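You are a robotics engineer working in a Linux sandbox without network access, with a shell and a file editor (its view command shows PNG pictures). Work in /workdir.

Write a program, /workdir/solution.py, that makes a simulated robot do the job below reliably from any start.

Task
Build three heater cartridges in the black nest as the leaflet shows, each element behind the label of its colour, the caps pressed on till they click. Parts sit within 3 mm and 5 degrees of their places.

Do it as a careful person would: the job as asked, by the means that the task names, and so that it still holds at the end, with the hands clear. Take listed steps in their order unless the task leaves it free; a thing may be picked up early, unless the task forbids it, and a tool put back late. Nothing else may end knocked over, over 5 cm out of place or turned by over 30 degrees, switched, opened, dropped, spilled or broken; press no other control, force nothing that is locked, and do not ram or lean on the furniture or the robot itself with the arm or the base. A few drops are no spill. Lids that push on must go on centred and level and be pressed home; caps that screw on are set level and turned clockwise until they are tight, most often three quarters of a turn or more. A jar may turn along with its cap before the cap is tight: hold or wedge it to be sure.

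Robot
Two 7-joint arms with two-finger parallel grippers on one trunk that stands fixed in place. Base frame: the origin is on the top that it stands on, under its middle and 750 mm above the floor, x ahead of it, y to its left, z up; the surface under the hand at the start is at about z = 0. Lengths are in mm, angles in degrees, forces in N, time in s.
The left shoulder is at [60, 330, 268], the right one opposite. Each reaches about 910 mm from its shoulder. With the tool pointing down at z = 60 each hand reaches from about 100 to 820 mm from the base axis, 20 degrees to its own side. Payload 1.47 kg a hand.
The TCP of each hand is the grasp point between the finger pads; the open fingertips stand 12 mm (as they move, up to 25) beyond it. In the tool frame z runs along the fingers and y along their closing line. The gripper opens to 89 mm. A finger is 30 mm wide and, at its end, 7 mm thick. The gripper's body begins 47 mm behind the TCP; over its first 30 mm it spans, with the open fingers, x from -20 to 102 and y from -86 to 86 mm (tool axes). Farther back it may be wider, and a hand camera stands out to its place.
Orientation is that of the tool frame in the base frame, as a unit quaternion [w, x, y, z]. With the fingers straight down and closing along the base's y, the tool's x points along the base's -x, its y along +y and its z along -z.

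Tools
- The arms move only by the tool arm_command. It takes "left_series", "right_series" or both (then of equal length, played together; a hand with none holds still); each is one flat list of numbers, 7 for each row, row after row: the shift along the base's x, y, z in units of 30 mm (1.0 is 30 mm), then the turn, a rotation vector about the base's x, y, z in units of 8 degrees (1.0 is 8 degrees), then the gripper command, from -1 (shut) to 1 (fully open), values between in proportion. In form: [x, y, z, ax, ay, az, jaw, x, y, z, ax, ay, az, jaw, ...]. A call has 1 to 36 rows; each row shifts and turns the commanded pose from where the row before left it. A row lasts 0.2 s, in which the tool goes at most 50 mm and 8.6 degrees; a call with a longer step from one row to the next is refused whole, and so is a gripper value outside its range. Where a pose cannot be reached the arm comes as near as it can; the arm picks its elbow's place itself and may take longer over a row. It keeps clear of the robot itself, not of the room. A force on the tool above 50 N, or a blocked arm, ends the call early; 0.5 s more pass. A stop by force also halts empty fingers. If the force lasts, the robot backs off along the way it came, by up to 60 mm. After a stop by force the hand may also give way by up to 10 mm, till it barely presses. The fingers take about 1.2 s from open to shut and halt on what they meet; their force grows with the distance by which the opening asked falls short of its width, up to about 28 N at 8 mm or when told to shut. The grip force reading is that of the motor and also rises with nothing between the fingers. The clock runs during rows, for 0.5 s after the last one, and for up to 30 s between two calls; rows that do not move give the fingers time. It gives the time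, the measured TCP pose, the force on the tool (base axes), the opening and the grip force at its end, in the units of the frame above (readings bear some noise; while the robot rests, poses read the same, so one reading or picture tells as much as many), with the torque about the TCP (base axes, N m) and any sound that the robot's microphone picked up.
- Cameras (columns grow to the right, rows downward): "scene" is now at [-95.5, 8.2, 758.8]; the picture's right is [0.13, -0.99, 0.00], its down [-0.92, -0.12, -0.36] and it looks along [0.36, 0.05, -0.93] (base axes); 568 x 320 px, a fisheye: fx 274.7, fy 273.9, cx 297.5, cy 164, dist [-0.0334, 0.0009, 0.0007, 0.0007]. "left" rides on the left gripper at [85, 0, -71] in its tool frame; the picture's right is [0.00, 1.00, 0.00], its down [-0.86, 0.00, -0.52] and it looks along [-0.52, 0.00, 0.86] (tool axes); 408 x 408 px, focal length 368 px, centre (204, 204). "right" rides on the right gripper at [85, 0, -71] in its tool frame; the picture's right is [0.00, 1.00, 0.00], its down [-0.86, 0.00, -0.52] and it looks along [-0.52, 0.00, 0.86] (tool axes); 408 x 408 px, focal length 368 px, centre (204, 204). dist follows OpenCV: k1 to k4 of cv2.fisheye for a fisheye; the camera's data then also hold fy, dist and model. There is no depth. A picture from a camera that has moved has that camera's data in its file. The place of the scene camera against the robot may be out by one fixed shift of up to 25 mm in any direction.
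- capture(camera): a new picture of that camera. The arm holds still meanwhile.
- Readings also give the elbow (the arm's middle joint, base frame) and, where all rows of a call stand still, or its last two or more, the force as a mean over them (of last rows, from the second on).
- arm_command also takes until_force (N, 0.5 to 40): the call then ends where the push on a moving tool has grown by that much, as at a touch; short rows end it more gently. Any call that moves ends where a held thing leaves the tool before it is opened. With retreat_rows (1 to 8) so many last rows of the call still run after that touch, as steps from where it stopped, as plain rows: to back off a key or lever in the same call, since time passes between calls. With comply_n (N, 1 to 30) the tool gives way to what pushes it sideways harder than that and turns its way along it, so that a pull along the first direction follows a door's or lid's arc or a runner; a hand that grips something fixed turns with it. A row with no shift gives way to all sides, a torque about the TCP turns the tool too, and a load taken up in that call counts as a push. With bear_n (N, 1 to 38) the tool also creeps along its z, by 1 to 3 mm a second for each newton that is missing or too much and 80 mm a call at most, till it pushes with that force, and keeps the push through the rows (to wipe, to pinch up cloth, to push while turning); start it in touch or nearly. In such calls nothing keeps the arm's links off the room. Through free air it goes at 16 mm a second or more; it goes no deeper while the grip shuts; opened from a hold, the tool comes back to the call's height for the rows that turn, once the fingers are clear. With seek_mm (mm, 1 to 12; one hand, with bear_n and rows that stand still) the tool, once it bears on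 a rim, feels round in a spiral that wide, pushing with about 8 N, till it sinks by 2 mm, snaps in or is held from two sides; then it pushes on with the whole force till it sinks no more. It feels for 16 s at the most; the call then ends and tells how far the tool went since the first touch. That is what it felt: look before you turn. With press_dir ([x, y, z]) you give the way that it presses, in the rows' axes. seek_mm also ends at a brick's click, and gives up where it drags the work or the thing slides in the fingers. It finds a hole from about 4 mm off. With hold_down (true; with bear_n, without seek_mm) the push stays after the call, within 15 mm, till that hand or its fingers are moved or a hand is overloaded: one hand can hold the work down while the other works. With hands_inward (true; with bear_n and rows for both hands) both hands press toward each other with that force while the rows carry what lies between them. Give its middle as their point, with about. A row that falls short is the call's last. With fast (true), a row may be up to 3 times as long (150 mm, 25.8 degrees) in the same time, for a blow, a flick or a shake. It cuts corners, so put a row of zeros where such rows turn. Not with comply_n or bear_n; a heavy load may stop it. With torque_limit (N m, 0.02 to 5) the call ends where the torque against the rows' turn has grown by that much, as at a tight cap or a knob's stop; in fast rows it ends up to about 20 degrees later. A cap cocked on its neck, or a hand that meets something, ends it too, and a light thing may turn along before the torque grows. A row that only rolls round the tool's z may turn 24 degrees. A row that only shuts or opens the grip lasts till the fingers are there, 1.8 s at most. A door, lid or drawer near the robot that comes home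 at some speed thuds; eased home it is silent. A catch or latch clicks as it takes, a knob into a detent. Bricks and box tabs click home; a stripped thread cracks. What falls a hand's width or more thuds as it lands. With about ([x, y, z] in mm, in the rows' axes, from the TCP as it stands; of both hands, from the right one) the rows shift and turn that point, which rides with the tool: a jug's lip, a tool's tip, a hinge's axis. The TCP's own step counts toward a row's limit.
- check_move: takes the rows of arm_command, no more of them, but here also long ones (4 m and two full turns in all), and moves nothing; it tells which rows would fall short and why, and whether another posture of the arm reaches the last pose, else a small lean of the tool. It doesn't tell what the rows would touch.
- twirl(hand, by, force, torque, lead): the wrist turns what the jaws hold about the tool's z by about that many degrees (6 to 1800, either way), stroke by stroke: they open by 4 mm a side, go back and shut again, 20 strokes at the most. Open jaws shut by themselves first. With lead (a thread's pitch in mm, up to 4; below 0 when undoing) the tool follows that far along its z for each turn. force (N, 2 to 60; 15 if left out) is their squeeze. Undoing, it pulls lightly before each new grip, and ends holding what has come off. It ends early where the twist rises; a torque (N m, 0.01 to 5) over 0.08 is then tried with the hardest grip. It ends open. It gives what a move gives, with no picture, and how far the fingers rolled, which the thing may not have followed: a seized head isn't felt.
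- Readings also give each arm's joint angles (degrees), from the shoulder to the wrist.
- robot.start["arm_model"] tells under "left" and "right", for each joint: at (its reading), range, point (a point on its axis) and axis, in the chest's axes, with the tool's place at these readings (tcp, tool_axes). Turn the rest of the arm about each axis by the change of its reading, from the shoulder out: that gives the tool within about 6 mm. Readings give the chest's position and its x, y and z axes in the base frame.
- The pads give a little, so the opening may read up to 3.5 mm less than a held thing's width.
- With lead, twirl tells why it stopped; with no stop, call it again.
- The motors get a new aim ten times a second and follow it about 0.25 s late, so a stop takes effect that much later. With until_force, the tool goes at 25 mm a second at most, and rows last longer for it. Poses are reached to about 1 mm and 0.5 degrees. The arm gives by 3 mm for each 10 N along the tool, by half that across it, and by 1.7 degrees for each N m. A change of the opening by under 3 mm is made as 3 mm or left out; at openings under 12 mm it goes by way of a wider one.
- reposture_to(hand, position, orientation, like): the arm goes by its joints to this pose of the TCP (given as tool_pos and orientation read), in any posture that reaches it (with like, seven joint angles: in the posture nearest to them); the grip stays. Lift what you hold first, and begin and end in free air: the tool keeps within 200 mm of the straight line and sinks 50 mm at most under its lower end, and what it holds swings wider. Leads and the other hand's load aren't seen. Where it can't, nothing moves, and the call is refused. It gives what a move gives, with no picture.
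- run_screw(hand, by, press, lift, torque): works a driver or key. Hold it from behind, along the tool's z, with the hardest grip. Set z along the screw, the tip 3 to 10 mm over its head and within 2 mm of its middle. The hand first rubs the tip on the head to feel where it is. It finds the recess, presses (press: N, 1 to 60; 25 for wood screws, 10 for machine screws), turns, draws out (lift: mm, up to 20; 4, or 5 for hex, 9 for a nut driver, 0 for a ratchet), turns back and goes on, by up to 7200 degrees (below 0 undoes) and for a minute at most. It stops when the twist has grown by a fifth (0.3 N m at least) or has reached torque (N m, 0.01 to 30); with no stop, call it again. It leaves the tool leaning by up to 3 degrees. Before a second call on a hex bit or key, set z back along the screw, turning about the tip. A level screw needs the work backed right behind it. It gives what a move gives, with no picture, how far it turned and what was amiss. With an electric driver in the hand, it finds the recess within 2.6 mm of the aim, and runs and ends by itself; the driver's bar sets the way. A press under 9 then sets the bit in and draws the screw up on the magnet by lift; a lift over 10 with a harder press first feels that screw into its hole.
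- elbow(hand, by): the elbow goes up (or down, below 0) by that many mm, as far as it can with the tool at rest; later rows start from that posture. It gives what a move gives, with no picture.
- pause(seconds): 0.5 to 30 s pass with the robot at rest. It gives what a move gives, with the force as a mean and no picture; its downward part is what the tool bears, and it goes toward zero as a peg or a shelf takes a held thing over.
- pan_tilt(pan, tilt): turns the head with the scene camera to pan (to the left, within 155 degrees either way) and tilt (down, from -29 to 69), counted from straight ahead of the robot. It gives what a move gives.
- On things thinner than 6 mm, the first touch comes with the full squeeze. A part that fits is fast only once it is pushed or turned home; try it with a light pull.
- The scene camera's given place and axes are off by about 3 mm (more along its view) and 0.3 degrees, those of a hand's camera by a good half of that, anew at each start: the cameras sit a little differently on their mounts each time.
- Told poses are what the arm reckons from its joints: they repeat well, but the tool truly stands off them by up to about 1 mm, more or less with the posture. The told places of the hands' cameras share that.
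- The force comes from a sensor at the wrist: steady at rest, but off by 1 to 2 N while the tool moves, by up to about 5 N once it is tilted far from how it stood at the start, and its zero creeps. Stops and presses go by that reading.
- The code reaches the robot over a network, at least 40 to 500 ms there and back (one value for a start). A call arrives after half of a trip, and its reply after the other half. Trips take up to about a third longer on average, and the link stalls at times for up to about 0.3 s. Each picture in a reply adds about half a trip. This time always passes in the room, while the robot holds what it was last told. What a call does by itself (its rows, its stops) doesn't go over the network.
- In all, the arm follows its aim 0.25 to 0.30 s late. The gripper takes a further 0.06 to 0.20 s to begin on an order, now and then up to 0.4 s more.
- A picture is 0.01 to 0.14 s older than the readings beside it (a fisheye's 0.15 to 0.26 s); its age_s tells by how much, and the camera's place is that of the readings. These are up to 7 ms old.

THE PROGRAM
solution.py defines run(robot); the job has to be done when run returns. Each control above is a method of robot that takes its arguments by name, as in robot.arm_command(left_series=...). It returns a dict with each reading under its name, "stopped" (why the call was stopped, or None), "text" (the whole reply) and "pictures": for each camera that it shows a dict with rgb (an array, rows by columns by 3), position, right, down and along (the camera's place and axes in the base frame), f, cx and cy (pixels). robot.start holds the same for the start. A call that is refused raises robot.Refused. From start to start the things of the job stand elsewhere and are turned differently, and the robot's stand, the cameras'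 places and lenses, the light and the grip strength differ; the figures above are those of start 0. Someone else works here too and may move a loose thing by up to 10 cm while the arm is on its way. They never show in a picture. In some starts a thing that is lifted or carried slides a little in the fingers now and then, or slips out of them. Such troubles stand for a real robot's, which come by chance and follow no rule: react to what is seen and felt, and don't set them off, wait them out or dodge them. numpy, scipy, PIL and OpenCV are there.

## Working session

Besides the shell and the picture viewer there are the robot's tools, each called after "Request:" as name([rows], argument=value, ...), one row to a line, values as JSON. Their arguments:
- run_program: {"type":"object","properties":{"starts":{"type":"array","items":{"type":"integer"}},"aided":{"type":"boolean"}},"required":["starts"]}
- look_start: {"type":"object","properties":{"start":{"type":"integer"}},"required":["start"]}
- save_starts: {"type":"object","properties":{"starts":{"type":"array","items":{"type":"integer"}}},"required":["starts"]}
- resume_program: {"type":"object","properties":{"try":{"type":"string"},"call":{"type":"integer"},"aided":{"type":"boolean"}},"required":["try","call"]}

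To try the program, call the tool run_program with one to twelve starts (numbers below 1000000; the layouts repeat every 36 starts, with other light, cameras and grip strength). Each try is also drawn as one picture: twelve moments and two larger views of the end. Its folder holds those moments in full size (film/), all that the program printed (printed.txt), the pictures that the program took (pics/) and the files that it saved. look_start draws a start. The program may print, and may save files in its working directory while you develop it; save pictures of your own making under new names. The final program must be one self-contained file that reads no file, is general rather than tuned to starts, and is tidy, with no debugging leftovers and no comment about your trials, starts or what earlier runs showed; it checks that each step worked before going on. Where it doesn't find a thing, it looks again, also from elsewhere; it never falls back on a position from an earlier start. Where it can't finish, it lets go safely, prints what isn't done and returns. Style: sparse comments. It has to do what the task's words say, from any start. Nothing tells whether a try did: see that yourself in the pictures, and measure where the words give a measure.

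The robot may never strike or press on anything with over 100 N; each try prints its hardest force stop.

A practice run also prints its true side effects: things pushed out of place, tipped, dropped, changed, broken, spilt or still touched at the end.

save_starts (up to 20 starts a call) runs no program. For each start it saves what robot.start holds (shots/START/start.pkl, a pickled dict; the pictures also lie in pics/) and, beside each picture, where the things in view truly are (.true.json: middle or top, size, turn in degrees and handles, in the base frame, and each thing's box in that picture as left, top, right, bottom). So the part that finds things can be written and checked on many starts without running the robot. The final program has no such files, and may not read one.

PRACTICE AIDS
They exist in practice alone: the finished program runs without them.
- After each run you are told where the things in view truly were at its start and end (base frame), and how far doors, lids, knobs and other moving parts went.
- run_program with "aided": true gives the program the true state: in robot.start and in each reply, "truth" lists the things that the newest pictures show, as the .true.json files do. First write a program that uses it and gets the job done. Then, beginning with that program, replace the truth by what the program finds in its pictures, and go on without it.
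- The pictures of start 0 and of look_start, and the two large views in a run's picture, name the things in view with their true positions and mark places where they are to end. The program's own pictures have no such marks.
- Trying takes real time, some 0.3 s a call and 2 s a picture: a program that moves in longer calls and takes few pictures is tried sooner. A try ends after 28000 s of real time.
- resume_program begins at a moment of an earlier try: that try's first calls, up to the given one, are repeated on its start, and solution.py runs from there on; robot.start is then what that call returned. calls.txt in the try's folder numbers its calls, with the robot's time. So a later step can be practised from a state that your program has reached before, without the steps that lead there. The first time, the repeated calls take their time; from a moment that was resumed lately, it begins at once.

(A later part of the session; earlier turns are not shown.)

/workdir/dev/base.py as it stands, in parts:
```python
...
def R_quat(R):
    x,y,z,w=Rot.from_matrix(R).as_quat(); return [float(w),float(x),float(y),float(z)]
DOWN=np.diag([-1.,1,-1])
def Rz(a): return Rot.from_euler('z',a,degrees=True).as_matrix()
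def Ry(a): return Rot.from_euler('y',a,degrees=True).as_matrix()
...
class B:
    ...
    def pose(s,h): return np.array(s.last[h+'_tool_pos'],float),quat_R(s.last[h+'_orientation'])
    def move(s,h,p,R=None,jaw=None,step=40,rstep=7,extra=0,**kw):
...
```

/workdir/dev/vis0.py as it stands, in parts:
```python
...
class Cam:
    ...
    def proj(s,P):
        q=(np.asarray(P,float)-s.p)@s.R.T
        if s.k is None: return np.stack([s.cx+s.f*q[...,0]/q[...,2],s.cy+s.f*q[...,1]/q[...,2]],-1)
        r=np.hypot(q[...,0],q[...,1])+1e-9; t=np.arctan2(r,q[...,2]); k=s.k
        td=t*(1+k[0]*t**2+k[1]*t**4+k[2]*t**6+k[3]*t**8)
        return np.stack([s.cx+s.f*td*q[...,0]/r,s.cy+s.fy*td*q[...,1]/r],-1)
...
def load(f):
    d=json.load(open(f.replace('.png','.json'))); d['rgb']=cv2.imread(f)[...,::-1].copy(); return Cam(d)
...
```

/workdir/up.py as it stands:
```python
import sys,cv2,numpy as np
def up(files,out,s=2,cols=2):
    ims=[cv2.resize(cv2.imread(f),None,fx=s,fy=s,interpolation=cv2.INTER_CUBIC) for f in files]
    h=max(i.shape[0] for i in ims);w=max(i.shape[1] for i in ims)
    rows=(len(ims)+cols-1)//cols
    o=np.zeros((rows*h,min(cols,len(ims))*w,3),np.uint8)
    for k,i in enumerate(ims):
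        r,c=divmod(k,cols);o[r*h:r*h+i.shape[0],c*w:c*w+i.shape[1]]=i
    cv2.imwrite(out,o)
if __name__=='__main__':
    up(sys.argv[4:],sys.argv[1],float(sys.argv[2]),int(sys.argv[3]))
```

```bash
cd /workdir; cat > dev/e3.py <<'E'
def run(robot):
    b=B(robot)
    h='left'
    def st(tag):
        p,R=b.pose(h); print(tag,p,np.round(np.degrees(Rot.from_matrix(R@DOWN.T).as_rotvec()),2),b.last[h+'_force'],b.last[h+'_opening'],b.last[h+'_grip_force'],b.last['stopped'],b.last['t'])
    def cmd(rows,**kw):
        b.last=robot.arm_command(left_series=[float(v) for r in rows for v in r],**kw)
    b.move(h,[350,330,100],DOWN)
    for i in range(3):
        cmd([[0]*6+[1]]); st('zero')
    b.last=robot.pause(seconds=1); st('pause')
    for i in range(4): b.move(h,[350,330,100],DOWN)
    for i in range(4):
        cmd([[0.3/30]+[0]*5+[1]]); st('+.3x')
    for i in range(4):
        cmd([[0,0,-10/30]+[0]*3+[1]]); st('-10z')
    for i in range(3):
        cmd([[0,0,10/30/4]+[0]*3+[1]]*4); st('+10z slow')
    for w in [89,60,45,39,32,25,14,8,0]:
        j=w/44.5-1
        b.move(h,[350,330,35],DOWN,jaw=j,extra=4)
        cmd([[0,0,-2/30,0,0,0,j]]*15,until_force=3); st('touch %d'%w)
        if w in(89,25): print(b.last['text'])
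        if w in (89,45,25,0):
            b.move(h,[350,330,100],DOWN); robot.capture(camera=h)
    b.move(h,[350,330,150],DOWN,jaw=1)
    r=robot.check_move(left_series=[-10,-5,0,0,0,0,1, 0,0,-4,0,0,0,1]); print(r)
    r=robot.check_move(left_series=[0,0,-1,0,0,0,1]); print(r)
    r=robot.check_move(left_series=[0,0,0,0,0,22,1]); print(r)
    r=robot.check_move(left_series=[0,0,0,0,0,-22,1]); print(r)
    r=robot.check_move(right_series=[(47-384)/30,(-199+257)/30,0,0,0,0,1, 0,0,-9,0,0,0,1]); print(r)
E
cat dev/base.py dev/e3.py > solution.py
```

```text
(no output)
```

Request:
run_program(starts=[0])

```text
start 0: the program ran to its end; ended at 63 s after 52 calls; force stops 0; side effects: none; picture: runs/006_start0/film.png
truly, at the start (base frame, mm): cartridge barrel middle [225.0, 56.0, 26.0], turned -167.0 degrees; red heater element middle [360.0, 68.0, 33.0], turned -92.0 degrees; wick tube middle [170.0, 29.0, 20.0], turned 40.0 degrees; silicone seal middle [195.0, -132.0, 4.0], turned 59.0 degrees; cartridge barrel middle [424.0, 140.0, 26.0], turned 142.0 degrees; yellow heater element middle [277.0, 219.0, 33.0], turned -115.0 degrees; wick tube middle [445.0, 14.0, 20.0], turned -176.0 degrees; silicone seal middle [390.0, -11.0, 4.0], turned 133.0 degrees; cartridge barrel middle [389.0, -255.0, 26.0], turned -82.0 degrees; blue heater element middle [152.0, 121.0, 33.0], turned 10.0 degrees; wick tube middle [47.0, -199.0, 20.0], turned 178.0 degrees; silicone seal middle [367.0, -106.0, 4.0], turned -11.0 degrees; end cap middle [208.0, -295.0, 8.0], turned -76.0 degrees; end cap middle [310.0, -435.0, 8.0], turned -69.0 degrees; end cap middle [366.0, -351.0, 8.0], turned -162.0 degrees; leaflet middle [618.0, -71.0, 133.0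], turned -87.0 degrees
truly, at the end (base frame, mm): cartridge barrel middle [225.0, 56.0, 26.0], turned -167.0 degrees; red heater element middle [360.0, 68.0, 33.0], turned -92.0 degrees; wick tube middle [170.0, 29.0, 20.0], turned 40.0 degrees; silicone seal middle [195.0, -132.0, 4.0], turned 59.0 degrees; cartridge barrel middle [424.0, 140.0, 26.0], turned 142.0 degrees; yellow heater element middle [277.0, 219.0, 33.0], turned -115.0 degrees; wick tube middle [445.0, 14.0, 20.0], turned -176.0 degrees; cartridge barrel middle [389.0, -255.0, 26.0], turned -82.0 degrees; blue heater element middle [152.0, 121.0, 33.0], turned 10.0 degrees; wick tube middle [47.0, -199.0, 20.0], turned 178.0 degrees; silicone seal middle [367.0, -106.0, 4.0], turned -11.0 degrees; end cap middle [208.0, -295.0, 8.0], turned -76.0 degrees; end cap middle [310.0, -435.0, 8.0], turned -69.0 degrees; end cap middle [366.0, -351.0, 8.0], turned -162.0 degrees; leaflet middle [618.0, -71.0, 133.0], turned -87.0 degrees
ed pose now lies on the row's line, as far along as the tool got 53.3
move left [350 330  35] err [0.3 0.  0. ] [ 0.11  0.11 -0.11] F [0.1, -0.4, 0.2] open 8.1 None t 55.0 pics []
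touch 8 [350.5 329.7  24.9] [ 0.11  0.11 -0.11] [0.2, 0.0, 0.7] 8.1 0.0 stopped in row 7 (left hand): the force on the tool changed by as much as was asked; the commanded pose now lies on the row's line, as far along as the tool got 56.9
move left [350 330  35] err [-0.7 -0.4 -0.2] [ 0.11  0.11 -0.11] F [0.1, 0.0, 0.1] open 0.0 None t 58.6 pics []
touch 0 [349.6 330.2  24.2] [0.11 0.11 0.  ] [0.2, 0.4, 1.1] 0.0 23.1 stopped in row 7 (left hand): the force on the tool changed by as much as was asked; the commanded pose now lies on the row's line, as far along as the tool got 60.7
move left [350 330 100] err [-0.4  0.   0.3] [-0.11 -0.34  0.11] F [0.4, 0.0, 0.3] open 0.0 None t 61.7 pics []
move left [350 330 150] err [-0.3  0.   0.3] [-0.34  0.    0.11] F [-0.2, 0.1, 0.3] open 48.7 None t 62.9 pics []
{'stopped': None, 'text': "left hand would fall short: row 1, 2 (row 1: the arm would meet the robot's body; short by 82.0 mm and 0.0 degrees; another posture of the arm reaches the last pose)", 'left hand would fall short': "row 1, 2 (row 1: the arm would meet the robot's body; short by 82.0 mm and 0.0 degrees; another posture of the arm reaches the last pose)", 'pictures': {}}
{'stopped': None, 'text': 'every row is in reach', 'every row is in reach': '', 'pictures': {}}
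{'stopped': None, 'text': 'every row is in reach', 'every row is in reach': '', 'pictures': {}}
{'stopped': None, 'text': 'left hand would fall short: row 1 (row 1: joint 2, 7 at its end (1 is at the shoulder); short by 2.0 mm and 115.0 degrees; another posture of the arm reaches the last pose)', 'left hand would fall short': 'row 1 (row 1: joint 2, 7 at its end (1 is at the shoulder); short by 2.0 mm and 115.0 degrees; another posture of the arm reaches the last pose)', 'pictures': {}}
{'stopped': None, 'text': "right hand would fall short: row 2 (row 2: the arm would meet the robot's body; short by 214.0 mm and 0.0 degrees; no clear posture reaches the last pose from here; it does with the tool turned by [-30.0, 0.0, 0.0] degrees about the base axes)", 'right hand would fall short': "row 2 (row 2: the arm would meet the robot's body; short by 214.0 mm and 0.0 degrees; no clear posture reaches the last pose from here; it does with the tool turned by [-30.0, 0.0, 0.0] degrees about the base axes)", 'pictures': {}}
```

```bash
cd /workdir; d=$(ls -d runs/* | tail -1); grep -v -E "^(right_|chest|head|left_joint|left_elbow|move left \[350 330  35)" $d/printed.txt | cut -c1-900;  python3 up.py v/a.png 1 4 $(ls $d/pics/*_left.png | tail -4)
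```

```text
move left [350 330 100] err [-0.3  0.2  0. ] [ 0.    0.11 -0.11] F [0.3, -0.1, 0.0] open 88.7 None t 2.4 pics []
zero [350.1 329.9 100.4] [ 0.    0.11 -0.11] [0.3, 0.0, -0.2] 88.7 0.1 None 3.2
zero [350.  329.9 100.4] [ 0.    0.11 -0.11] [0.2, -0.1, 0.2] 88.7 0.1 None 4.1
zero [350.  329.9 100.4] [ 0.    0.11 -0.11] [0.1, -0.4, 0.2] 88.7 0.0 None 5.0
pause [350.  329.9 100.4] [ 0.    0.11 -0.11] [0.0, -0.2, 0.1] 88.7 0.1 None 6.5
move left [350 330 100] err [ 0.1 -0.3 -0.7] [ 0.    0.11 -0.11] F [0.2, 0.1, 0.0] open 88.7 None t 7.4 pics []
move left [350 330 100] err [-0.2  1.   0.5] [ 0.    0.11 -0.11] F [0.1, 0.0, -0.2] open 88.7 None t 8.3 pics []
move left [350 330 100] err [ 0.2 -0.3 -0.6] [ 0.11 -0.46  0.46] F [0.3, -0.1, 0.0] open 88.7 None t 9.1 pics []
move left [350 330 100] err [ 0.2 -0.2  0.3] [ 0.    0.11 -0.11] F [0.1, -0.2, 0.0] open 88.7 None t 10.0 pics []
+.3x [350.2 329.8 100.2] [ 0.    0.11 -0.11] [0.2, -0.3, -0.1] 88.7 0.1 None 10.8
+.3x [351.3 329.8 100.4] [ 0.    0.   -0.11] [-0.1, -0.2, 0.1] 88.7 0.0 None 11.7
+.3x [351.2 329.8 100.3] [ 0.    0.11 -0.11] [0.0, -0.5, 0.1] 88.7 0.0 None 12.5
+.3x [351.2 329.8 100.3] [ 0.    0.11 -0.11] [0.3, -0.2, 0.1] 88.7 0.0 None 13.4
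-10z [350.8 329.8  90.2] [ 0.    0.11 -0.11] [0.1, -0.3, 0.1] 88.7 0.1 None 14.2
-10z [351.5 329.7  80.9] [ 0.    0.11 -0.11] [0.1, -0.3, 0.3] 88.7 0.0 None 15.1
-10z [351.2 330.   69.9] [ 0.    0.11 -0.11] [0.1, -0.2, 0.0] 88.7 0.1 None 16.0
-10z [351.3 329.8  60.4] [ 0.    0.11 -0.11] [0.0, -0.5, 0.0] 88.7 0.0 None 16.8
+10z slow [351.  329.9  70. ] [ 0.    0.   -0.11] [0.2, -0.2, 0.0] 88.7 0.1 None 18.3
+10z slow [351.8 330.1  80.1] [ 0.    0.   -0.11] [0.2, -0.4, -0.2] 88.7 0.1 None 19.7
+10z slow [351.3 330.1  89.9] [ 0.    0.   -0.11] [0.3, -0.3, -0.3] 88.7 0.1 None 21.2
touch 89 [350.5 329.3  12.2] [0.   0.11 0.  ] [-0.2, -0.3, 1.5] 88.7 0.5 stopped in row 14 (left hand): the force on the tool changed by as much as was asked; the commanded pose now lies on the row's line, as far along as the tool got 26.4
t: 26.4
left_tool_pos: [350.5, 329.3, 12.2]
left_orientation: [-0.001, 0.0, 1.0, 0.0]
left_force: [-0.2, -0.3, 1.5]
left_moment: [0.12, -0.02, 0.0]
left_opening: 88.7
left_grip_force: 0.5
left joints allow a turn about the tool's z of: [40.0, -350.0]
stopped in row 14 (left hand): the force on the tool changed by as much as was asked; the commanded pose now lies on the row's line, as far along as the tool got
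move left [350 330 100] err [-0.7  1.   0.1] [ 0.   -0.11 -0.11] F [0.2, -0.1, 0.3] open 88.7 None t 27.7 pics []
touch 60 [350.1 329.7  21.1] [0.   0.11 0.  ] [0.0, 0.5, 1.5] 60.0 0.1 stopped in row 9 (left hand): the force on the tool changed by as much as was asked; the commanded pose now lies on the row's line, as far along as the tool got 32.0
touch 45 [350.4 329.1  23.5] [ 0.    0.11 -0.11] [0.7, -0.4, 0.9] 44.7 0.1 stopped in row 8 (left hand): the force on the tool changed by as much as was asked; the commanded pose now lies on the row's line, as far along as the tool got 35.8
move left [350 330 100] err [-0.4  0.4 -0.3] [-0.11 -0.23  0.34] F [0.3, 0.2, -0.2] open 44.7 None t 36.9 pics []
touch 39 [350.4 330.1  24.2] [0.   0.23 0.  ] [-0.2, -0.3, 1.2] 38.9 0.1 stopped in row 7 (left hand): the force on the tool changed by as much as was asked; the commanded pose now lies on the row's line, as far along as the tool got 40.9
touch 32 [349.5 329.9  24.8] [0.   0.23 0.  ] [-0.2, 0.0, 1.4] 31.9 0.0 stopped in row 7 (left hand): the force on the tool changed by as much as was asked; the commanded pose now lies on the row's line, as far along as the tool got 44.7
touch 25 [350.  330.1  25.3] [ 0.11 -0.34  0.  ] [-0.1, -0.1, 0.7] 24.9 0.0 stopped in row 7 (left hand): the force on the tool changed by as much as was asked; the commanded pose now lies on the row's line, as far along as the tool got 48.3
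t: 48.3
left_tool_pos: [350.0, 330.1, 25.3]
left_orientation: [0.003, 0.0, 1.0, 0.001]
left_force: [-0.1, -0.1, 0.7]
left_moment: [0.03, -0.01, -0.01]
left_opening: 24.9
left_grip_force: 0.0
left joints allow a turn about the tool's z of: [40.0, -350.0]
stopped in row 7 (left hand): the force on the tool changed by as much as was asked; the commanded pose now lies on the row's line, as far along as the tool got
move left [350 330 100] err [0.2 0.  0.2] [-0.23 -0.11  0.  ] F [0.3, -0.5, 0.1] open 24.9 None t 49.4 pics []
touch 14 [349.9 330.1  25. ] [ 0.11  0.11 -0.11] [0.4, 0.0, 0.9] 13.9 0.1 stopped in row 7 (left hand): the force on the tool changed by as much as was asked; the commanded pose now lies on the row's line, as far along as the tool got 53.3
touch 8 [350.5 329.7  24.9] [ 0.11  0.11 -0.11] [0.2, 0.0, 0.7] 8.1 0.0 stopped in row 7 (left hand): the force on the tool changed by as much as was asked; the commanded pose now lies on the row's line, as far along as the tool got 56.9
touch 0 [349.6 330.2  24.2] [0.11 0.11 0.  ] [0.2, 0.4, 1.1] 0.0 23.1 stopped in row 7 (left hand): the force on the tool changed by as much as was asked; the commanded pose now lies on the row's line, as far along as the tool got 60.7
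move left [350 330 100] err [-0.4  0.   0.3] [-0.11 -0.34  0.11] F [0.4, 0.0, 0.3] open 0.0 None t 61.7 pics []
move left [350 330 150] err [-0.3  0.   0.3] [-0.34  0.    0.11] F [-0.2, 0.1, 0.3] open 48.7 None t 62.9 pics []
{'stopped': None, 'text': "left hand would fall short: row 1, 2 (row 1: the arm would meet the robot's body; short by 82.0 mm and 0.0 degrees; another posture of the arm reaches the last pose)", 'left hand would fall short': "row 1, 2 (row 1: the arm would meet the robot's body; short by 82.0 mm and 0.0 degrees; another posture of the arm reaches the last pose)", 'pictures': {}}
{'stopped': None, 'text': 'every row is in reach', 'every row is in reach': '', 'pictures': {}}
{'stopped': None, 'text': 'every row is in reach', 'every row is in reach': '', 'pictures': {}}
{'stopped': None, 'text': 'left hand would fall short: row 1 (row 1: joint 2, 7 at its end (1 is at the shoulder); short by 2.0 mm and 115.0 degrees; another posture of the arm reaches the last pose)', 'left hand would fall short': 'row 1 (row 1: joint 2, 7 at its end (1 is at the shoulder); short by 2.0 mm and 115.0 degrees; another posture of the arm reaches the last pose)', 'pictures': {}}
{'stopped': None, 'text': "right hand would fall short: row 2 (row 2: the arm would meet the robot's body; short by 214.0 mm and 0.0 degrees; no clear posture reaches the last pose from here; it does with the tool turned by [-30.0, 0.0, 0.0] degrees about the base axes)", 'right hand would fall short': "row 2 (row 2: the arm would meet the robot's body; short by 214.0 mm and 0.0 degrees; no clear posture reaches the last pose from here; it does with the tool turned by [-30.0, 0.0, 0.0] degrees about the base axes)", 'pictures': {}}
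```

```bash
cd /workdir; cat > dev/e4.py <<'E'
SH={'left':np.array([60,330.]),'right':np.array([60,-330.])}
def wrap(a): return (a+180)%360-180
def RR(phi): return Rz(phi-180)@DOWN
def run(robot):
    b=B(robot)
    b.move('left',[330,330,330],RR(180-40));b.move('left',[400,330,330],RR(0.1+90));b.move('left',[400,330,330],RR(0.))
    print(b.last['left_joint angles'],b.last['left_elbow'])
    b.move('right',[400,-330,330],RR(-90));b.move('right',[400,-330,330],RR(0.))
    print(b.last['right_joint angles'],b.last['right_elbow'])
    t0=time.time()
    for x,y in [(47,-199),(-73,-289),(-22,150),(12,-160),(31,-215),(58,-223),(84,210),(159,270),(193,376),(173,-344),(67,-83),(72,37),(99,62),(114,-202),(597,-215),(290,-100)]:
      for h in SH:
        out=[]
        d=np.array([x,y])-SH[h]; r1=np.hypot(*d); th1=np.degrees(np.arctan2(d[1],d[0]))
        if h=='right' and th1<-90: th1+=360
        if h=='left' and th1>90: th1-=360
        if r1>720: continue
        for rel in range(-150,151,30):
            p,R=b.pose(h); rows=[]
            N=8
            way=[]
            for k in range(1,N+1):
                s=k/N; r=340+(r1-340)*s; th=th1*s
                way.append((np.array([*(SH[h]+r*np.array([np.cos(np.radians(th)),np.sin(np.radians(th))])),330-180*s]),RR(th+rel*s)))
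            way.append((np.array([x,y,28.]),way[-1][1]))
            for q,Q in way:
                rows+=list((q-p)/30)+list(np.degrees(Rot.from_matrix(Q@R.T).as_rotvec())/8)+[0.1]; p,R=q,Q
            t=robot.check_move(**{h+'_series':[float(v) for v in rows]})['text']
            out.append('ok' if 'every' in t else t.split('short: row ')[1].split(' (')[0].replace(', ','')+('A' if 'another posture' in t else 'T' if 'turned by' in t else 'X'))
        print((x,y),h[0],'r%.0f th%.0f'%(r1,th1),' '.join(out))
    print('real',time.time()-t0)
E
cat dev/base.py dev/e4.py > solution.py
```

```text
(no output)
```

Request:
run_program(starts=[0])

```text
start 0: the program ran to its end; ended at 39 s after 346 calls; force stops 0; side effects: none; picture: runs/007_start0/film.png
truly, at the start (base frame, mm): cartridge barrel middle [225.0, 56.0, 26.0], turned -167.0 degrees; red heater element middle [360.0, 68.0, 33.0], turned -92.0 degrees; wick tube middle [170.0, 29.0, 20.0], turned 40.0 degrees; silicone seal middle [195.0, -132.0, 4.0], turned 59.0 degrees; cartridge barrel middle [424.0, 140.0, 26.0], turned 142.0 degrees; yellow heater element middle [277.0, 219.0, 33.0], turned -115.0 degrees; wick tube middle [445.0, 14.0, 20.0], turned -176.0 degrees; silicone seal middle [390.0, -11.0, 4.0], turned 133.0 degrees; cartridge barrel middle [389.0, -255.0, 26.0], turned -82.0 degrees; blue heater element middle [152.0, 121.0, 33.0], turned 10.0 degrees; wick tube middle [47.0, -199.0, 20.0], turned 178.0 degrees; silicone seal middle [367.0, -106.0, 4.0], turned -11.0 degrees; end cap middle [208.0, -295.0, 8.0], turned -76.0 degrees; end cap middle [310.0, -435.0, 8.0], turned -69.0 degrees; end cap middle [366.0, -351.0, 8.0], turned -162.0 degrees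; leaflet middle [618.0, -71.0, 133.0], turned -87.0 degrees
truly, at the end (base frame, mm): cartridge barrel middle [225.0, 56.0, 26.0], turned -167.0 degrees; red heater element middle [360.0, 68.0, 33.0], turned -92.0 degrees; wick tube middle [170.0, 29.0, 20.0], turned 40.0 degrees; silicone seal middle [195.0, -132.0, 4.0], turned 59.0 degrees; cartridge barrel middle [424.0, 140.0, 26.0], turned 142.0 degrees; yellow heater element middle [277.0, 219.0, 33.0], turned -115.0 degrees; wick tube middle [445.0, 14.0, 20.0], turned -176.0 degrees; silicone seal middle [390.0, -11.0, 4.0], turned 133.0 degrees; cartridge barrel middle [389.0, -255.0, 26.0], turned -82.0 degrees; blue heater element middle [152.0, 121.0, 33.0], turned 10.0 degrees; wick tube middle [47.0, -199.0, 20.0], turned 178.0 degrees; silicone seal middle [367.0, -106.0, 4.0], turned -11.0 degrees; end cap middle [208.0, -295.0, 8.0], turned -76.0 degrees; end cap middle [310.0, -435.0, 8.0], turned -69.0 degrees; end cap middle [366.0, -351.0, 8.0], turned -162.0 degrees; leaflet middle [618.0, -71.0, 133.0], turned -87.0 degrees
123456789T 1234589T 123489X 1234789X 123789X 12389T
(84, 210) l r122 th-79 12389T 12389T 123489T 1234589T 1234569A 123456789A 123456789A 123456789T 123456789T 123456789T 12345689T
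(84, 210) r r541 th87 123456789A 123456789T 123456789X 123456789T 123456789A 123456789T 1234589T 123489T 123489X 12389T 123A
(159, 270) l r116 th-31 123489T 1234789X 1234589X 123456789X 123456789T 123456789T 123456789T 123456789X 123456789X 123456789X 12345689T
(159, 270) r r608 th81 123456789T 123456789T 123456789T 123456789X 123456789X 123456789X 123456789T 123456789X 123489T 12389X 12389X
(193, 376) l r141 th19 1234589T 1234569T 123456789T 123456789T 123456789A 123456789A 123456789A 123456789T 123456789T 123456789T 12345689T
(193, 376) r r718 th79 123456789X 123456789T 123456789T 123456789T 123456789T 123456789X 123456789X 123456789T 12346789X 1236789X 1236789T
(173, -344) l r683 th-80 12389X 12389X 12346789X 123456789X 123456789X 123456789X 123456789X 123456789T 123456789T 123456789X 123456789X
(173, -344) r r114 th-7 12345689T 123456789X 123456789X 123456789X 123456789T 123456789T 123456789T 123456789X 123456789X 123456789X 1234589T
(67, -83) l r413 th-89 1239T 123A 1234A 12349T 123459T 1234567A 123456789A 123456789A 123456789A 123456789T 123456789T
(67, -83) r r247 th88 123456A 123456789A 123456789A 123456789T 123456789T 1234567A 123459T 12349T 1234A 1239T 1239T
(72, 37) l r293 th-88 1239X 1239X 123489T 123489T 123459X 12345679X 123456789X 123456789X 123456789A 123456789A 1234569T
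(72, 37) r r367 th88 12345679X 123456789X 123456789A 123456789A 123456789A 12345679X 123459X 12349X 1234A 12389T 123A
(99, 62) l r271 th-82 123T 123A 1234A 123459T 123456A 12345678A 123456789T 123456789A 123456789A 123456789A 123456A
(99, 62) r r394 th84 12345679A 123456789A 123456789A 123456789A 123456789A 12345678A 1234569T 12345A 1234A 1239T 123A
(114, -202) l r535 th-84 123A 12389T 12349T 1234589T 12345689T 123456789T 123456789A 123456789T 123456789T 123456789A 123456789A
(114, -202) r r139 th67 12345689T 123456789A 123456789T 123456789T 123456789A 123456789A 12345679A 123459A 123489T 12349T 1239T
(597, -215) r r549 th12 123456789A 123456789A 123456789A 123456789A 123456789A 123456789A 123456789A 123456789A 123456A 12345A 1234A
(290, -100) l r488 th-62 123A 1234A 1234A 12345A 1234567A 123456789A 123456789A 123456789A 123456789A 123456789A 1234567A
(290, -100) r r325 th45 123456A 123456789A 123456789A 123456789A 123456789A 123456789A 123456789A 123456A 12345A 1234A 123A
real 409.66649293899536
```

```bash
cd /workdir; d=$(ls -d runs/* | tail -1); head -9 $d/printed.txt
```

```text
move left [330 330 330] err [-0.3  0.6  0.3] [-0.29 -0.14  0.01] F [0.4, 0.1, 0.3] open 88.7 None t 1.9 pics []
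move left [400 330 330] err [-13.3  -0.7   0. ] [ 0.24 -0.08  9.72] F [-0.3, -0.2, 0.2] open 88.7 None t 4.1 pics []
move left [400 330 330] err [-13.3  -0.7  -0.1] [ 0.13 -0.26 99.98] F [0.2, -0.1, 0.1] open 88.7 None t 4.9 pics []
[140.6, -103.1, -21.6, 115.4, -63.1, 156.4, -175.3] [301.0, 502.9, 248.9]
move right [ 400 -330  330] err [-1.5  9.3 -3.3] [  0.08  -0.08 -11.45] F [0.2, -0.4, -0.4] open 88.7 None t 8.1 pics []
move right [ 400 -330  330] err [-1.7  9.1 -3. ] [   0.13    0.   -101.61] F [-0.1, -0.3, -0.3] open 88.7 None t 9.0 pics []
[141.7, -103.3, -22.4, 114.6, -66.2, 155.9, -175.5] [305.1, -497.9, 248.1]
(47, -199) l r529 th-91 1238A 12389T 123489T 123489T 1234589T 123456789T 123456789T 123456789T 123456789T 123456789T 123456789A
(47, -199) r r132 th96 12345689T 123456789T 123456789T 123456789T 123456789A 123456789A 123459A 12349T 123489T 1239T 12389T
```

```bash
cd /workdir; cat > dev/kin.py <<'E'
class Kin:
    def __init__(s,m,chest=(0,0,268.)):
        s.at=np.array(m['at']); s.pt=np.array(m['point'])+chest; s.ax=np.array(m['axis'],float); s.ax/=np.linalg.norm(s.ax,axis=1)[:,None]
        s.tcp=np.array(m['tcp'])+chest; s.R=np.array(m['tool_axes']).T; s.rng=np.array(m['range'])
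    def fk(s,q):
        R=np.eye(3);t=np.zeros(3);P=[];A=[]
        for p,a,d in zip(s.pt,s.ax,np.radians(q-s.at)):
            P.append(R@p+t);A.append(R@a)
            M=cv2.Rodrigues(a*d)[0]; t=t+R@(p-M@p); R=R@M
        return R@s.tcp+t,R@s.R,np.array(P),np.array(A)
    def ik(s,p,R,q,free=(0,1,2,3,4,5,6)):
        q=np.array(q,float); free=list(free)
        for i in range(60):
            c,C,P,A=s.fk(q); e=np.r_[p-c,200*cv2.Rodrigues(R@C.T)[0].ravel()]
            if np.linalg.norm(e)<.5: break
            J=np.vstack([np.cross(A,c-P).T,200*A.T])[:,free]
            d=J.T@np.linalg.solve(J@J.T+25*np.eye(6),e); d*=min(1,.3/abs(d).max()); q[free]+=np.degrees(d)
        return q,np.linalg.norm(e)
SH={'left':np.array([60,330.]),'right':np.array([60,-330.])}
def wrap(a): return (a+180)%360-180
def RR(phi): return Rz(phi-180)@DOWN
E
cat dev/base.py dev/kin.py > /tmp/k.py; cat >> /tmp/k.py <<'E'
d=pickle.load(open('shots/0/start.pkl','rb'))
for h in SH:
    k=Kin(d['arm_model'][h]); p,R,P,A=k.fk(np.zeros(7)); print(h,p.round(1),R.round(2).tolist(),P.round(1).tolist(),A.round(2).tolist())
    for r,z in [(340,330),(340,30),(200,30),(150,30),(120,30),(600,30),(700,30),(200,150),(200,300),(150,150)]:
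        q,e=k.ik(np.array([60+r,SH[h][1],z]),RR(30),[0,0,0,90,0,90,0],(0,1,3,4,5,6)); print(r,z,q.round(),round(e,1),k.fk(q)[2][[3,5]].round().tolist())
E
python3 /tmp/k.py
```

```text
left [ -40.9  330.  1150.3] [[-1.0, 0.0, 0.0], [-0.0, -1.0, 0.0], [0.0, 0.0, 1.0]] [[60.0, 330.0, 268.0], [60.0, 330.0, 268.0], [60.0, 330.0, 561.1], [112.5, 330.0, 561.0], [35.0, 329.9, 903.6], [35.0, 329.9, 903.6], [-41.0, 330.0, 1000.5]] [[0.0, 0.0, -1.0], [-0.0, 1.0, 0.0], [0.0, -0.0, -1.0], [-0.0, 1.0, 0.0], [0.0, 0.0, -1.0], [-0.0, 1.0, 0.0], [-0.0, -0.0, -1.0]]
340 330 [  0. -27.   0. 126.   0.  81.  30.] 0.3 [[-26.0, 330.0, 553.0], [324.0, 330.0, 576.0]]
340 30 [  0.   1.   0. 156.   0.  23.  30.] 0.1 [[117.0, 330.0, 560.0], [324.0, 330.0, 277.0]]
200 30 [  0. -29.   0. 183.   0.  26.  30.] 0.3 [[-37.0, 330.0, 549.0], [184.0, 330.0, 276.0]]
150 30 [  0. -58.   0. 194.   0.  44.  30.] 0.1 [[-160.0, 330.0, 469.0], [134.0, 330.0, 277.0]]
120 30 [   0. -100.    0.  201.    0.   80.   30.] 6.0 [[-238.0, 330.0, 269.0], [113.0, 330.0, 279.0]]
600 30 [ 0. 39.  0. 95.  0. 45. 30.] 0.0 [[286.0, 330.0, 462.0], [584.0, 330.0, 277.0]]
700 30 [ 0. 62.  0. 55.  0. 63. 30.] 0.0 [[343.0, 330.0, 360.0], [684.0, 330.0, 277.0]]
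200 150 [  0. -58.   0. 172.   0.  65.  30.] 0.2 [[-160.0, 330.0, 469.0], [184.0, 330.0, 397.0]]
200 300 [  0. -57.   0. 148.   0.  90.  30.] 0.1 [[-159.0, 330.0, 470.0], [184.0, 330.0, 547.0]]
150 150 [  0. -78.   0. 178.   0.  80.  30.] 0.1 [[-217.0, 330.0, 378.0], [134.0, 330.0, 397.0]]
right [ -41.  -330.  1150.2] [[-1.0, 0.0, -0.0], [-0.0, -1.0, 0.0], [-0.0, -0.0, 1.0]] [[60.0, -330.0, 268.0], [60.0, -330.0, 268.0], [60.0, -330.0, 561.0], [112.5, -330.0, 561.0], [35.0, -330.1, 903.5], [35.0, -330.1, 903.5], [-41.0, -330.0, 1000.4]] [[0.0, 0.0, 1.0], [0.0, 1.0, 0.0], [-0.0, -0.0, 1.0], [-0.0, 1.0, -0.0], [-0.0, 0.0, 1.0], [-0.0, 1.0, -0.0], [-0.0, 0.0, 1.0]]
340 330 [ -0. -27.   0. 126.  -0.  81. -30.] 0.3 [[-26.0, -330.0, 553.0], [324.0, -330.0, 576.0]]
340 30 [ -0.   1.   0. 156.   0.  23. -30.] 0.1 [[117.0, -330.0, 560.0], [324.0, -330.0, 277.0]]
200 30 [ -0. -29.   0. 183.   0.  26. -30.] 0.3 [[-37.0, -330.0, 550.0], [184.0, -330.0, 276.0]]
150 30 [ -0. -58.   0. 194.   0.  44. -30.] 0.1 [[-160.0, -330.0, 469.0], [134.0, -330.0, 277.0]]
120 30 [  -0. -100.    0.  201.    0.   80.  -30.] 6.0 [[-238.0, -330.0, 269.0], [113.0, -330.0, 279.0]]
600 30 [ -0.  39.   0.  95.   0.  45. -30.] 0.0 [[286.0, -330.0, 462.0], [584.0, -330.0, 277.0]]
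700 30 [ -0.  62.   0.  55.   0.  63. -30.] 0.0 [[343.0, -330.0, 360.0], [684.0, -330.0, 277.0]]
200 150 [ -0. -58.   0. 172.   0.  65. -30.] 0.2 [[-160.0, -330.0, 469.0], [184.0, -330.0, 397.0]]
200 300 [ -0. -57.   0. 148.   0.  90. -30.] 0.1 [[-159.0, -330.0, 470.0], [184.0, -330.0, 547.0]]
150 150 [ -0. -79.   0. 178.   0.  80. -30.] 0.1 [[-217.0, -330.0, 378.0], [134.0, -330.0, 397.0]]
```

```bash
cd /workdir; python3 - <<'E'
import pickle,numpy as np
np.set_printoptions(suppress=True,linewidth=200)
A={h:[] for h in('left','right')};S=[]
for s in range(36):
    d=pickle.load(open(f'shots/{s}/start.pkl','rb'))
    for h in A: A[h].append(d[h+'_tool_pos']+d[h+'_orientation']+d[h+'_joint angles']+d[h+'_elbow']+d['arm_model'][h]['point'][0]+[d['pictures'][h]['f'],d['pictures'][h]['cx']])
    p=d['pictures']['scene'];S.append(list(p['position'])+[p['f']]+d['head pan, tilt']+d['chest position']+list(p['rgb'].shape))
for h in A: a=np.array(A[h]);print(h);print(a.min(0));print(a.max(0))
a=np.array(S);print(a.min(0));print(a.max(0))
E
python3 up.py v/a.png 0.8 4 shots/{7,9,11,12,14,16,21,27,28,29,32,34}/pics/000_scene.png
```

```text
left
[ 341.6    -48.3    244.2     -0.001   -0.002    1.      -0.001  -87.4    -49.4    -56.1    100.5    -40.5     67.1   -157.1      2.9    203.2    487.1     60.     330.       0.     368.5    204.   ]
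[495.7   499.7   351.1     0.001   0.001   1.      0.001  83.3    44.2   112.    134.2    23.9    92.9   162.1   143.9   531.    566.1    60.    330.      0.    368.5   204.   ]
right
[ 358.7   -531.2    216.      -0.002   -0.002    1.      -0.001  -69.6    -50.     -63.7     91.1    -63.9     65.    -156.7     13.    -561.     393.      60.    -330.       0.     368.5    204.   ]
[ 549.6     52.7    348.5      0.003    0.002    1.       0.001   85.4     67.5    104.9    133.6     20.7     96.1    155.4    199.9   -203.     565.9     60.    -330.       0.     368.5    204.   ]
[-102.9  -49.   758.8  274.7  -33.1   46.4   -0.2   -0.2  267.9  320.   568.     3. ]
[-63.8  37.  791.  274.7  28.4  68.8   0.2   0.2 268.3 320.  568.    3. ]
```

View /workdir/v/a.png

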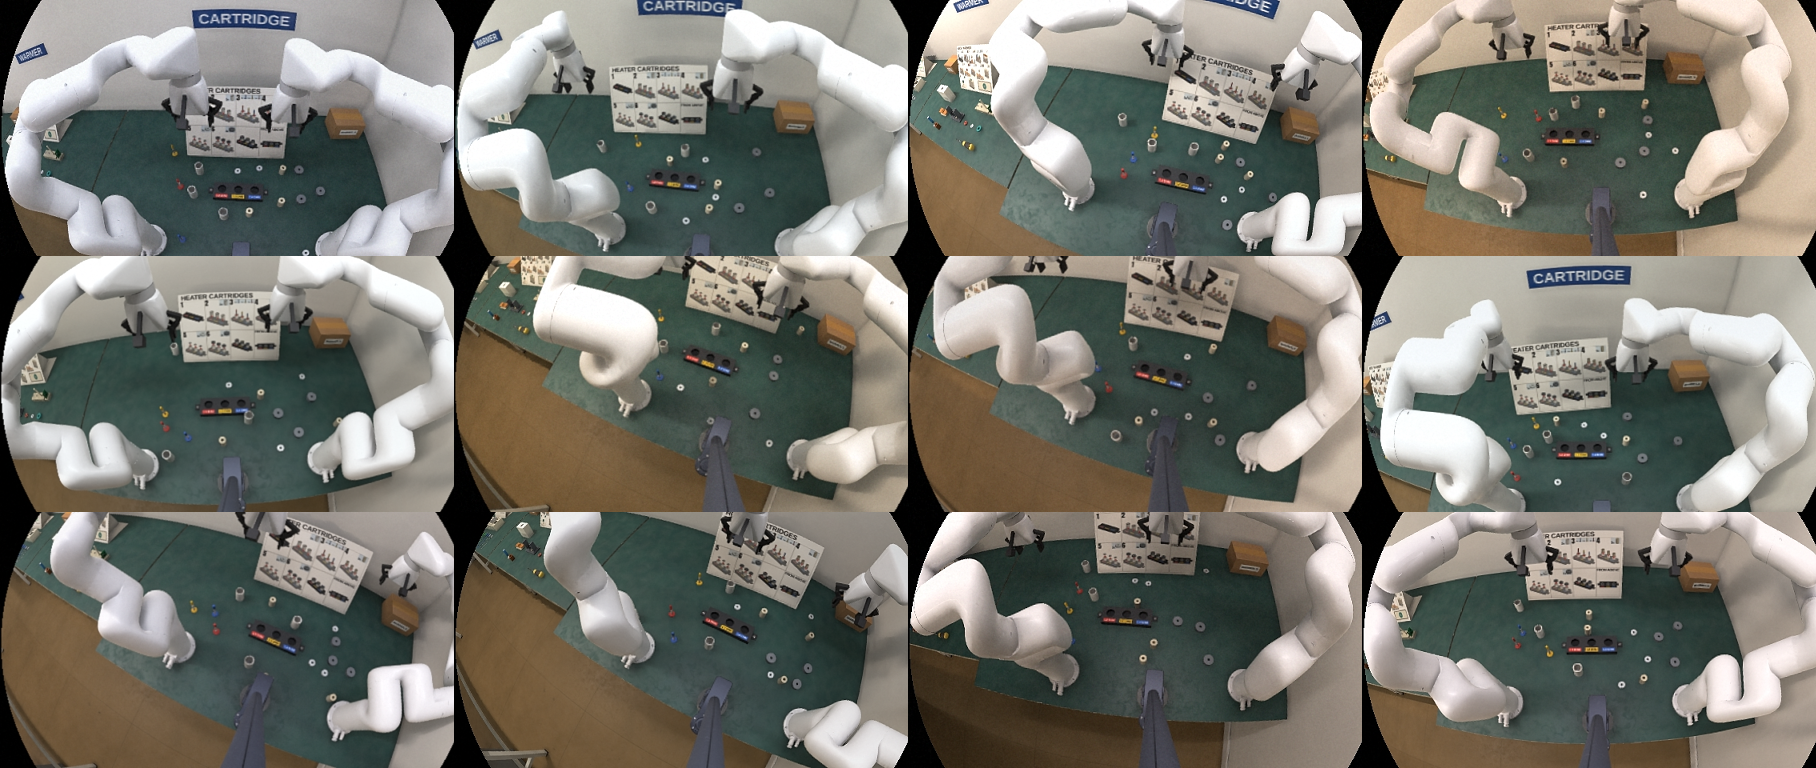

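```bash
cd /workdir; python3 - <<'E'
import sys; sys.path.insert(0,'dev')
from vis0 import *
o=[]
for s in [0,1,11,12,27,29,14,16]:
    c=load(f'shots/{s}/pics/000_scene.png')
    X,Y=np.meshgrid(np.arange(850,-250,-3.),np.arange(800,-800,-3.),indexing='ij')
    u=c.proj(np.stack([X,Y,0*X],-1)).astype(np.float32)
    im=cv2.remap(c.rgb[...,::-1].copy(),u[...,0],u[...,1],cv2.INTER_CUBIC)
    for y in range(-700,701,100): cv2.line(im,(int((800-y)/3),0),(int((800-y)/3),12 if y%500 else 366),(0,0,255),1)
    for x in range(-200,801,100): cv2.line(im,(0,int((850-x)/3)),(12 if x%700 else 533,int((850-x)/3)),(0,0,255),1)
    cv2.putText(im,str(s),(20,30),0,.8,(0,255,255),2)
    o.append(im)
cv2.imwrite('v/a.png',np.vstack([np.hstack(o[:4]),np.hstack(o[4:])]))
E
```

```text
(no output)
```

View /workdir/v/a.png

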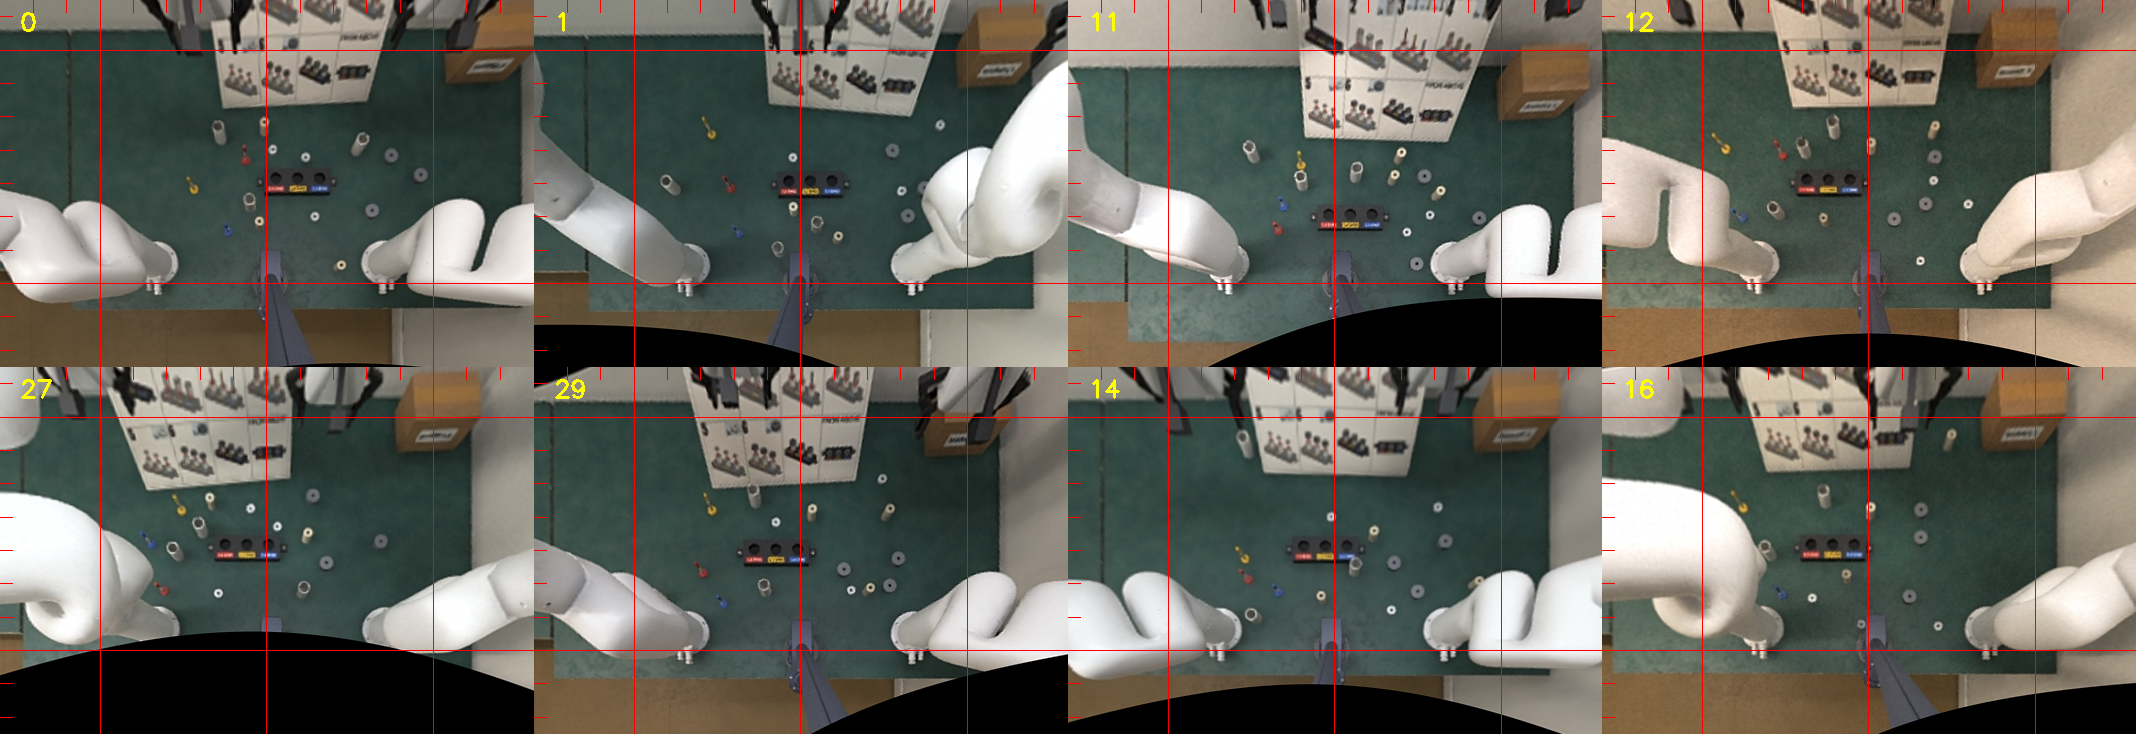

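```bash
cd /workdir; cat > dev/e5.py <<'E'
def run(robot):
    b=B(robot)
    for h in SH:
        k=Kin(robot.start['arm_model'][h]); p=np.array([400,SH[h][1],330.])
        q,e=k.ik(p,RR(0),[0,0,0,90,0,90,0],(0,1,3,4,5,6))
        b.last=robot.reposture_to(hand=h,position=p.tolist(),orientation=R_quat(RR(0)),like=q.tolist())
        print(b.last[h+'_joint angles'],b.last[h+'_elbow'],b.last['t'])
    robot.pan_tilt(pan=0,tilt=69); robot.capture(camera='scene')
    h='left'
    b.move(h,[300,130,200],RR(30));print(b.last[h+'_joint angles'])
    b.move(h,[250,100,200],Rz(25)@Ry(25)@RR(0));print(b.last[h+'_joint angles']); robot.capture(camera=h)
    b.move(h,[200,0,120],Ry(25)@RR(0));print(b.last[h+'_joint angles']); robot.capture(camera=h)
    b.move(h,[200,0,220],RR(0));print(b.last[h+'_joint angles']); robot.capture(camera=h)
    b.move(h,[400,330,330],RR(0));print(b.last[h+'_joint angles'])
    t0=time.time()
    for x,y in [(47,-199),(-73,-289),(-22,150),(159,270),(193,376),(72,37),(114,-202)]:
      for h in SH:
        out=[]
        d=np.array([x,y])-SH[h]; r1=np.hypot(*d); th1=np.degrees(np.arctan2(d[1],d[0]))
        if h=='right' and th1<-90: th1+=360
        if h=='left' and th1>90: th1-=360
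        if r1>720: continue
        for rel in range(-135,136,45):
            p,R=b.pose(h); rows=[]
            N=4
            way=[]
            for k in range(1,N+1):
                s=k/N; r=340+(r1-340)*s; th=th1*s
                way.append((np.array([*(SH[h]+r*np.array([np.cos(np.radians(th)),np.sin(np.radians(th))])),330-180*s]),RR(th+rel*s)))
            way.append((np.array([x,y,28.]),way[-1][1]))
            for q,Q in way:
                rows+=list((q-p)/30)+list(np.degrees(Rot.from_matrix(Q@R.T).as_rotvec())/8)+[0.1]; p,R=q,Q
            t=robot.check_move(**{h+'_series':[float(v) for v in rows]})['text']
            out.append('ok' if 'every' in t else t.split('short: row ')[1].split(' (')[0].replace(', ','')+('b' if 'body' in t else 'j' if 'joint' in t else 'o' if 'other arm' in t else '?')+t.split('short by ')[1].split('.')[0]+('A' if 'another posture' in t else 'T' if 'turned by' in t else 'X'))
            if '?' in out[-1]: print(t)
        print((x,y),h[0],'r%.0f th%.0f'%(r1,th1),' '.join(out))
    print('real',time.time()-t0)
E
cat dev/base.py dev/kin.py dev/e5.py > solution.py
```

```text
(no output)
```

Request:
run_program(starts=[16])

```text
start 16: the program ran to its end; ended at 31 s after 110 calls; force stops 0; side effects: none; picture: runs/008_start16/film.png
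truly, at the start (base frame, mm): cartridge barrel middle [275.0, 305.0, 26.0], turned 21.0 degrees; wick tube middle [393.0, 11.0, 20.0], turned -114.0 degrees; yellow heater element middle [415.0, 387.0, 33.0], turned -104.0 degrees; wick tube middle [597.0, -215.0, 20.0], turned -47.0 degrees; silicone seal middle [72.0, 37.0, 4.0], turned 151.0 degrees; cartridge barrel middle [431.0, 144.0, 26.0], turned -103.0 degrees; blue heater element middle [159.0, 270.0, 33.0], turned -174.0 degrees; wick tube middle [206.0, 80.0, 20.0], turned -73.0 degrees; silicone seal middle [67.0, -188.0, 4.0], turned 24.0 degrees; end cap middle [151.0, -103.0, 8.0], turned -119.0 degrees; end cap middle [402.0, -135.0, 8.0], turned -63.0 degrees; end cap middle [322.0, -135.0, 8.0], turned -110.0 degrees; leaflet middle [624.0, 110.0, 133.0], turned -88.0 degrees
truly, at the end (base frame, mm): cartridge barrel middle [275.0, 305.0, 26.0], turned 21.0 degrees; red heater element middle [276.0, 396.0, 33.0], turned -73.0 degrees; wick tube middle [393.0, 11.0, 20.0], turned -114.0 degrees; silicone seal middle [148.0, 182.0, 4.0], turned 10.0 degrees; cartridge barrel middle [299.0, 505.0, 26.0], turned 176.0 degrees; yellow heater element middle [415.0, 387.0, 33.0], turned -104.0 degrees; wick tube middle [597.0, -215.0, 20.0], turned -47.0 degrees; silicone seal middle [72.0, 37.0, 4.0], turned 151.0 degrees; cartridge barrel middle [431.0, 144.0, 26.0], turned -103.0 degrees; blue heater element middle [159.0, 270.0, 33.0], turned -174.0 degrees; wick tube middle [206.0, 80.0, 20.0], turned -73.0 degrees; silicone seal middle [67.0, -188.0, 4.0], turned 24.0 degrees; end cap middle [151.0, -103.0, 8.0], turned -119.0 degrees; end cap middle [402.0, -135.0, 8.0], turned -63.0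 degrees; end cap middle [322.0, -135.0, 8.0], turned -110.0 degrees; stock carton middle [647.0, -400.0, 50.0], turned -87.0 degrees
[-0.6, -27.0, 0.3, 125.9, 0.3, 81.1, -0.4] [-26.1, 329.0, 553.0] 4.0
[0.4, -27.1, -0.4, 125.9, -0.2, 81.1, 0.3] [-26.9, -331.0, 553.1] 7.5
move left [300 130 200] err [-0.9 -0.9 -0.6] [0.19 0.17 0.02] F [-0.3, -0.2, -0.1] open 88.8 None t 11.3 pics []
[6.3, -34.4, 30.5, 148.5, 18.7, 63.4, 53.6]
move left [250 100 200] err [0.3 0.6 0.2] [-0.24  0.03  0.13] F [-0.5, -1.4, -0.1] open 88.8 None t 12.7 pics []
[10.1, -24.6, 22.0, 143.8, 30.0, 77.0, 42.6]
move left [200   0 120] err [0.8 1.2 0.1] [-0.05 -0.29 -0.22] F [-0.3, -1.5, -0.6] open 88.8 None t 15.2 pics []
[19.0, -1.5, 36.4, 137.4, 24.2, 60.9, 40.0]
move left [200   0 220] err [-0.2 -0.9  0.4] [-0.11  0.34  0.11] F [-0.3, -0.3, -0.2] open 88.8 None t 17.7 pics []
[22.8, -27.5, 39.4, 138.3, 19.2, 65.0, 50.5]
move left [400 330 330] err [0.1 0.2 0.1] [ 0.23 -0.11  0.11] F [-0.1, -0.5, -0.1] open 88.8 None t 20.8 pics []
[6.4, -27.2, -4.9, 125.9, -2.4, 81.1, 2.5]
(47, -199) l r529 th-91 45o106T 45o155T 45o137T 45o88T 45o128T 45o85T 45o97T
(47, -199) r r132 th96 5j92A 45b43T 5j81A 5j81A 5j81A 45b28T 5j81T
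(-73, -289) l r633 th-102 345o29T 345o24T 45o261T 345o9X 45o277T 45o254T 45o254T
(-73, -289) r r139 th163 5b109T 45b44X 5b112A 5b111A 5b111T 45b37X 5b107T
(-22, 150) l r198 th-114 ok ok ok ok ok ok ok
(-22, 150) r r487 th100 45o63A 45o129A 45o68A 45o130A 45o172A 45o101A 45o136A
(159, 270) l r116 th-31 45b14X 45b43X 45b9X 45b12T 45b12X 45b37X 45b5X
(159, 270) r r608 th81 45o5T 45o18T 45o24X 45o34X 45o41T 45o74T 45o37X
(193, 376) l r141 th19 5j71A 45b11T 5j71A 5j71A 5j71A 45b11T 5j82A
(193, 376) r r718 th79 45o256X 45o256A 345o4A 345o4X 345o4X 345o4X 345o4X
(72, 37) l r293 th-88 5b79X 45b13T 5b24T 5b88X 5b79X ok ok
(72, 37) r r367 th88 5b79X ok ok 5b78X 5b79X ok 5b55T
(114, -202) l r535 th-84 45o40T 45o97T 45o76T 45o42T 45o57T 45o42T 45o45T
(114, -202) r r139 th67 5j87A 45b13T 5j72A 5j72A 5j72A 45b17T 5j72A
real 139.0806541442871
```

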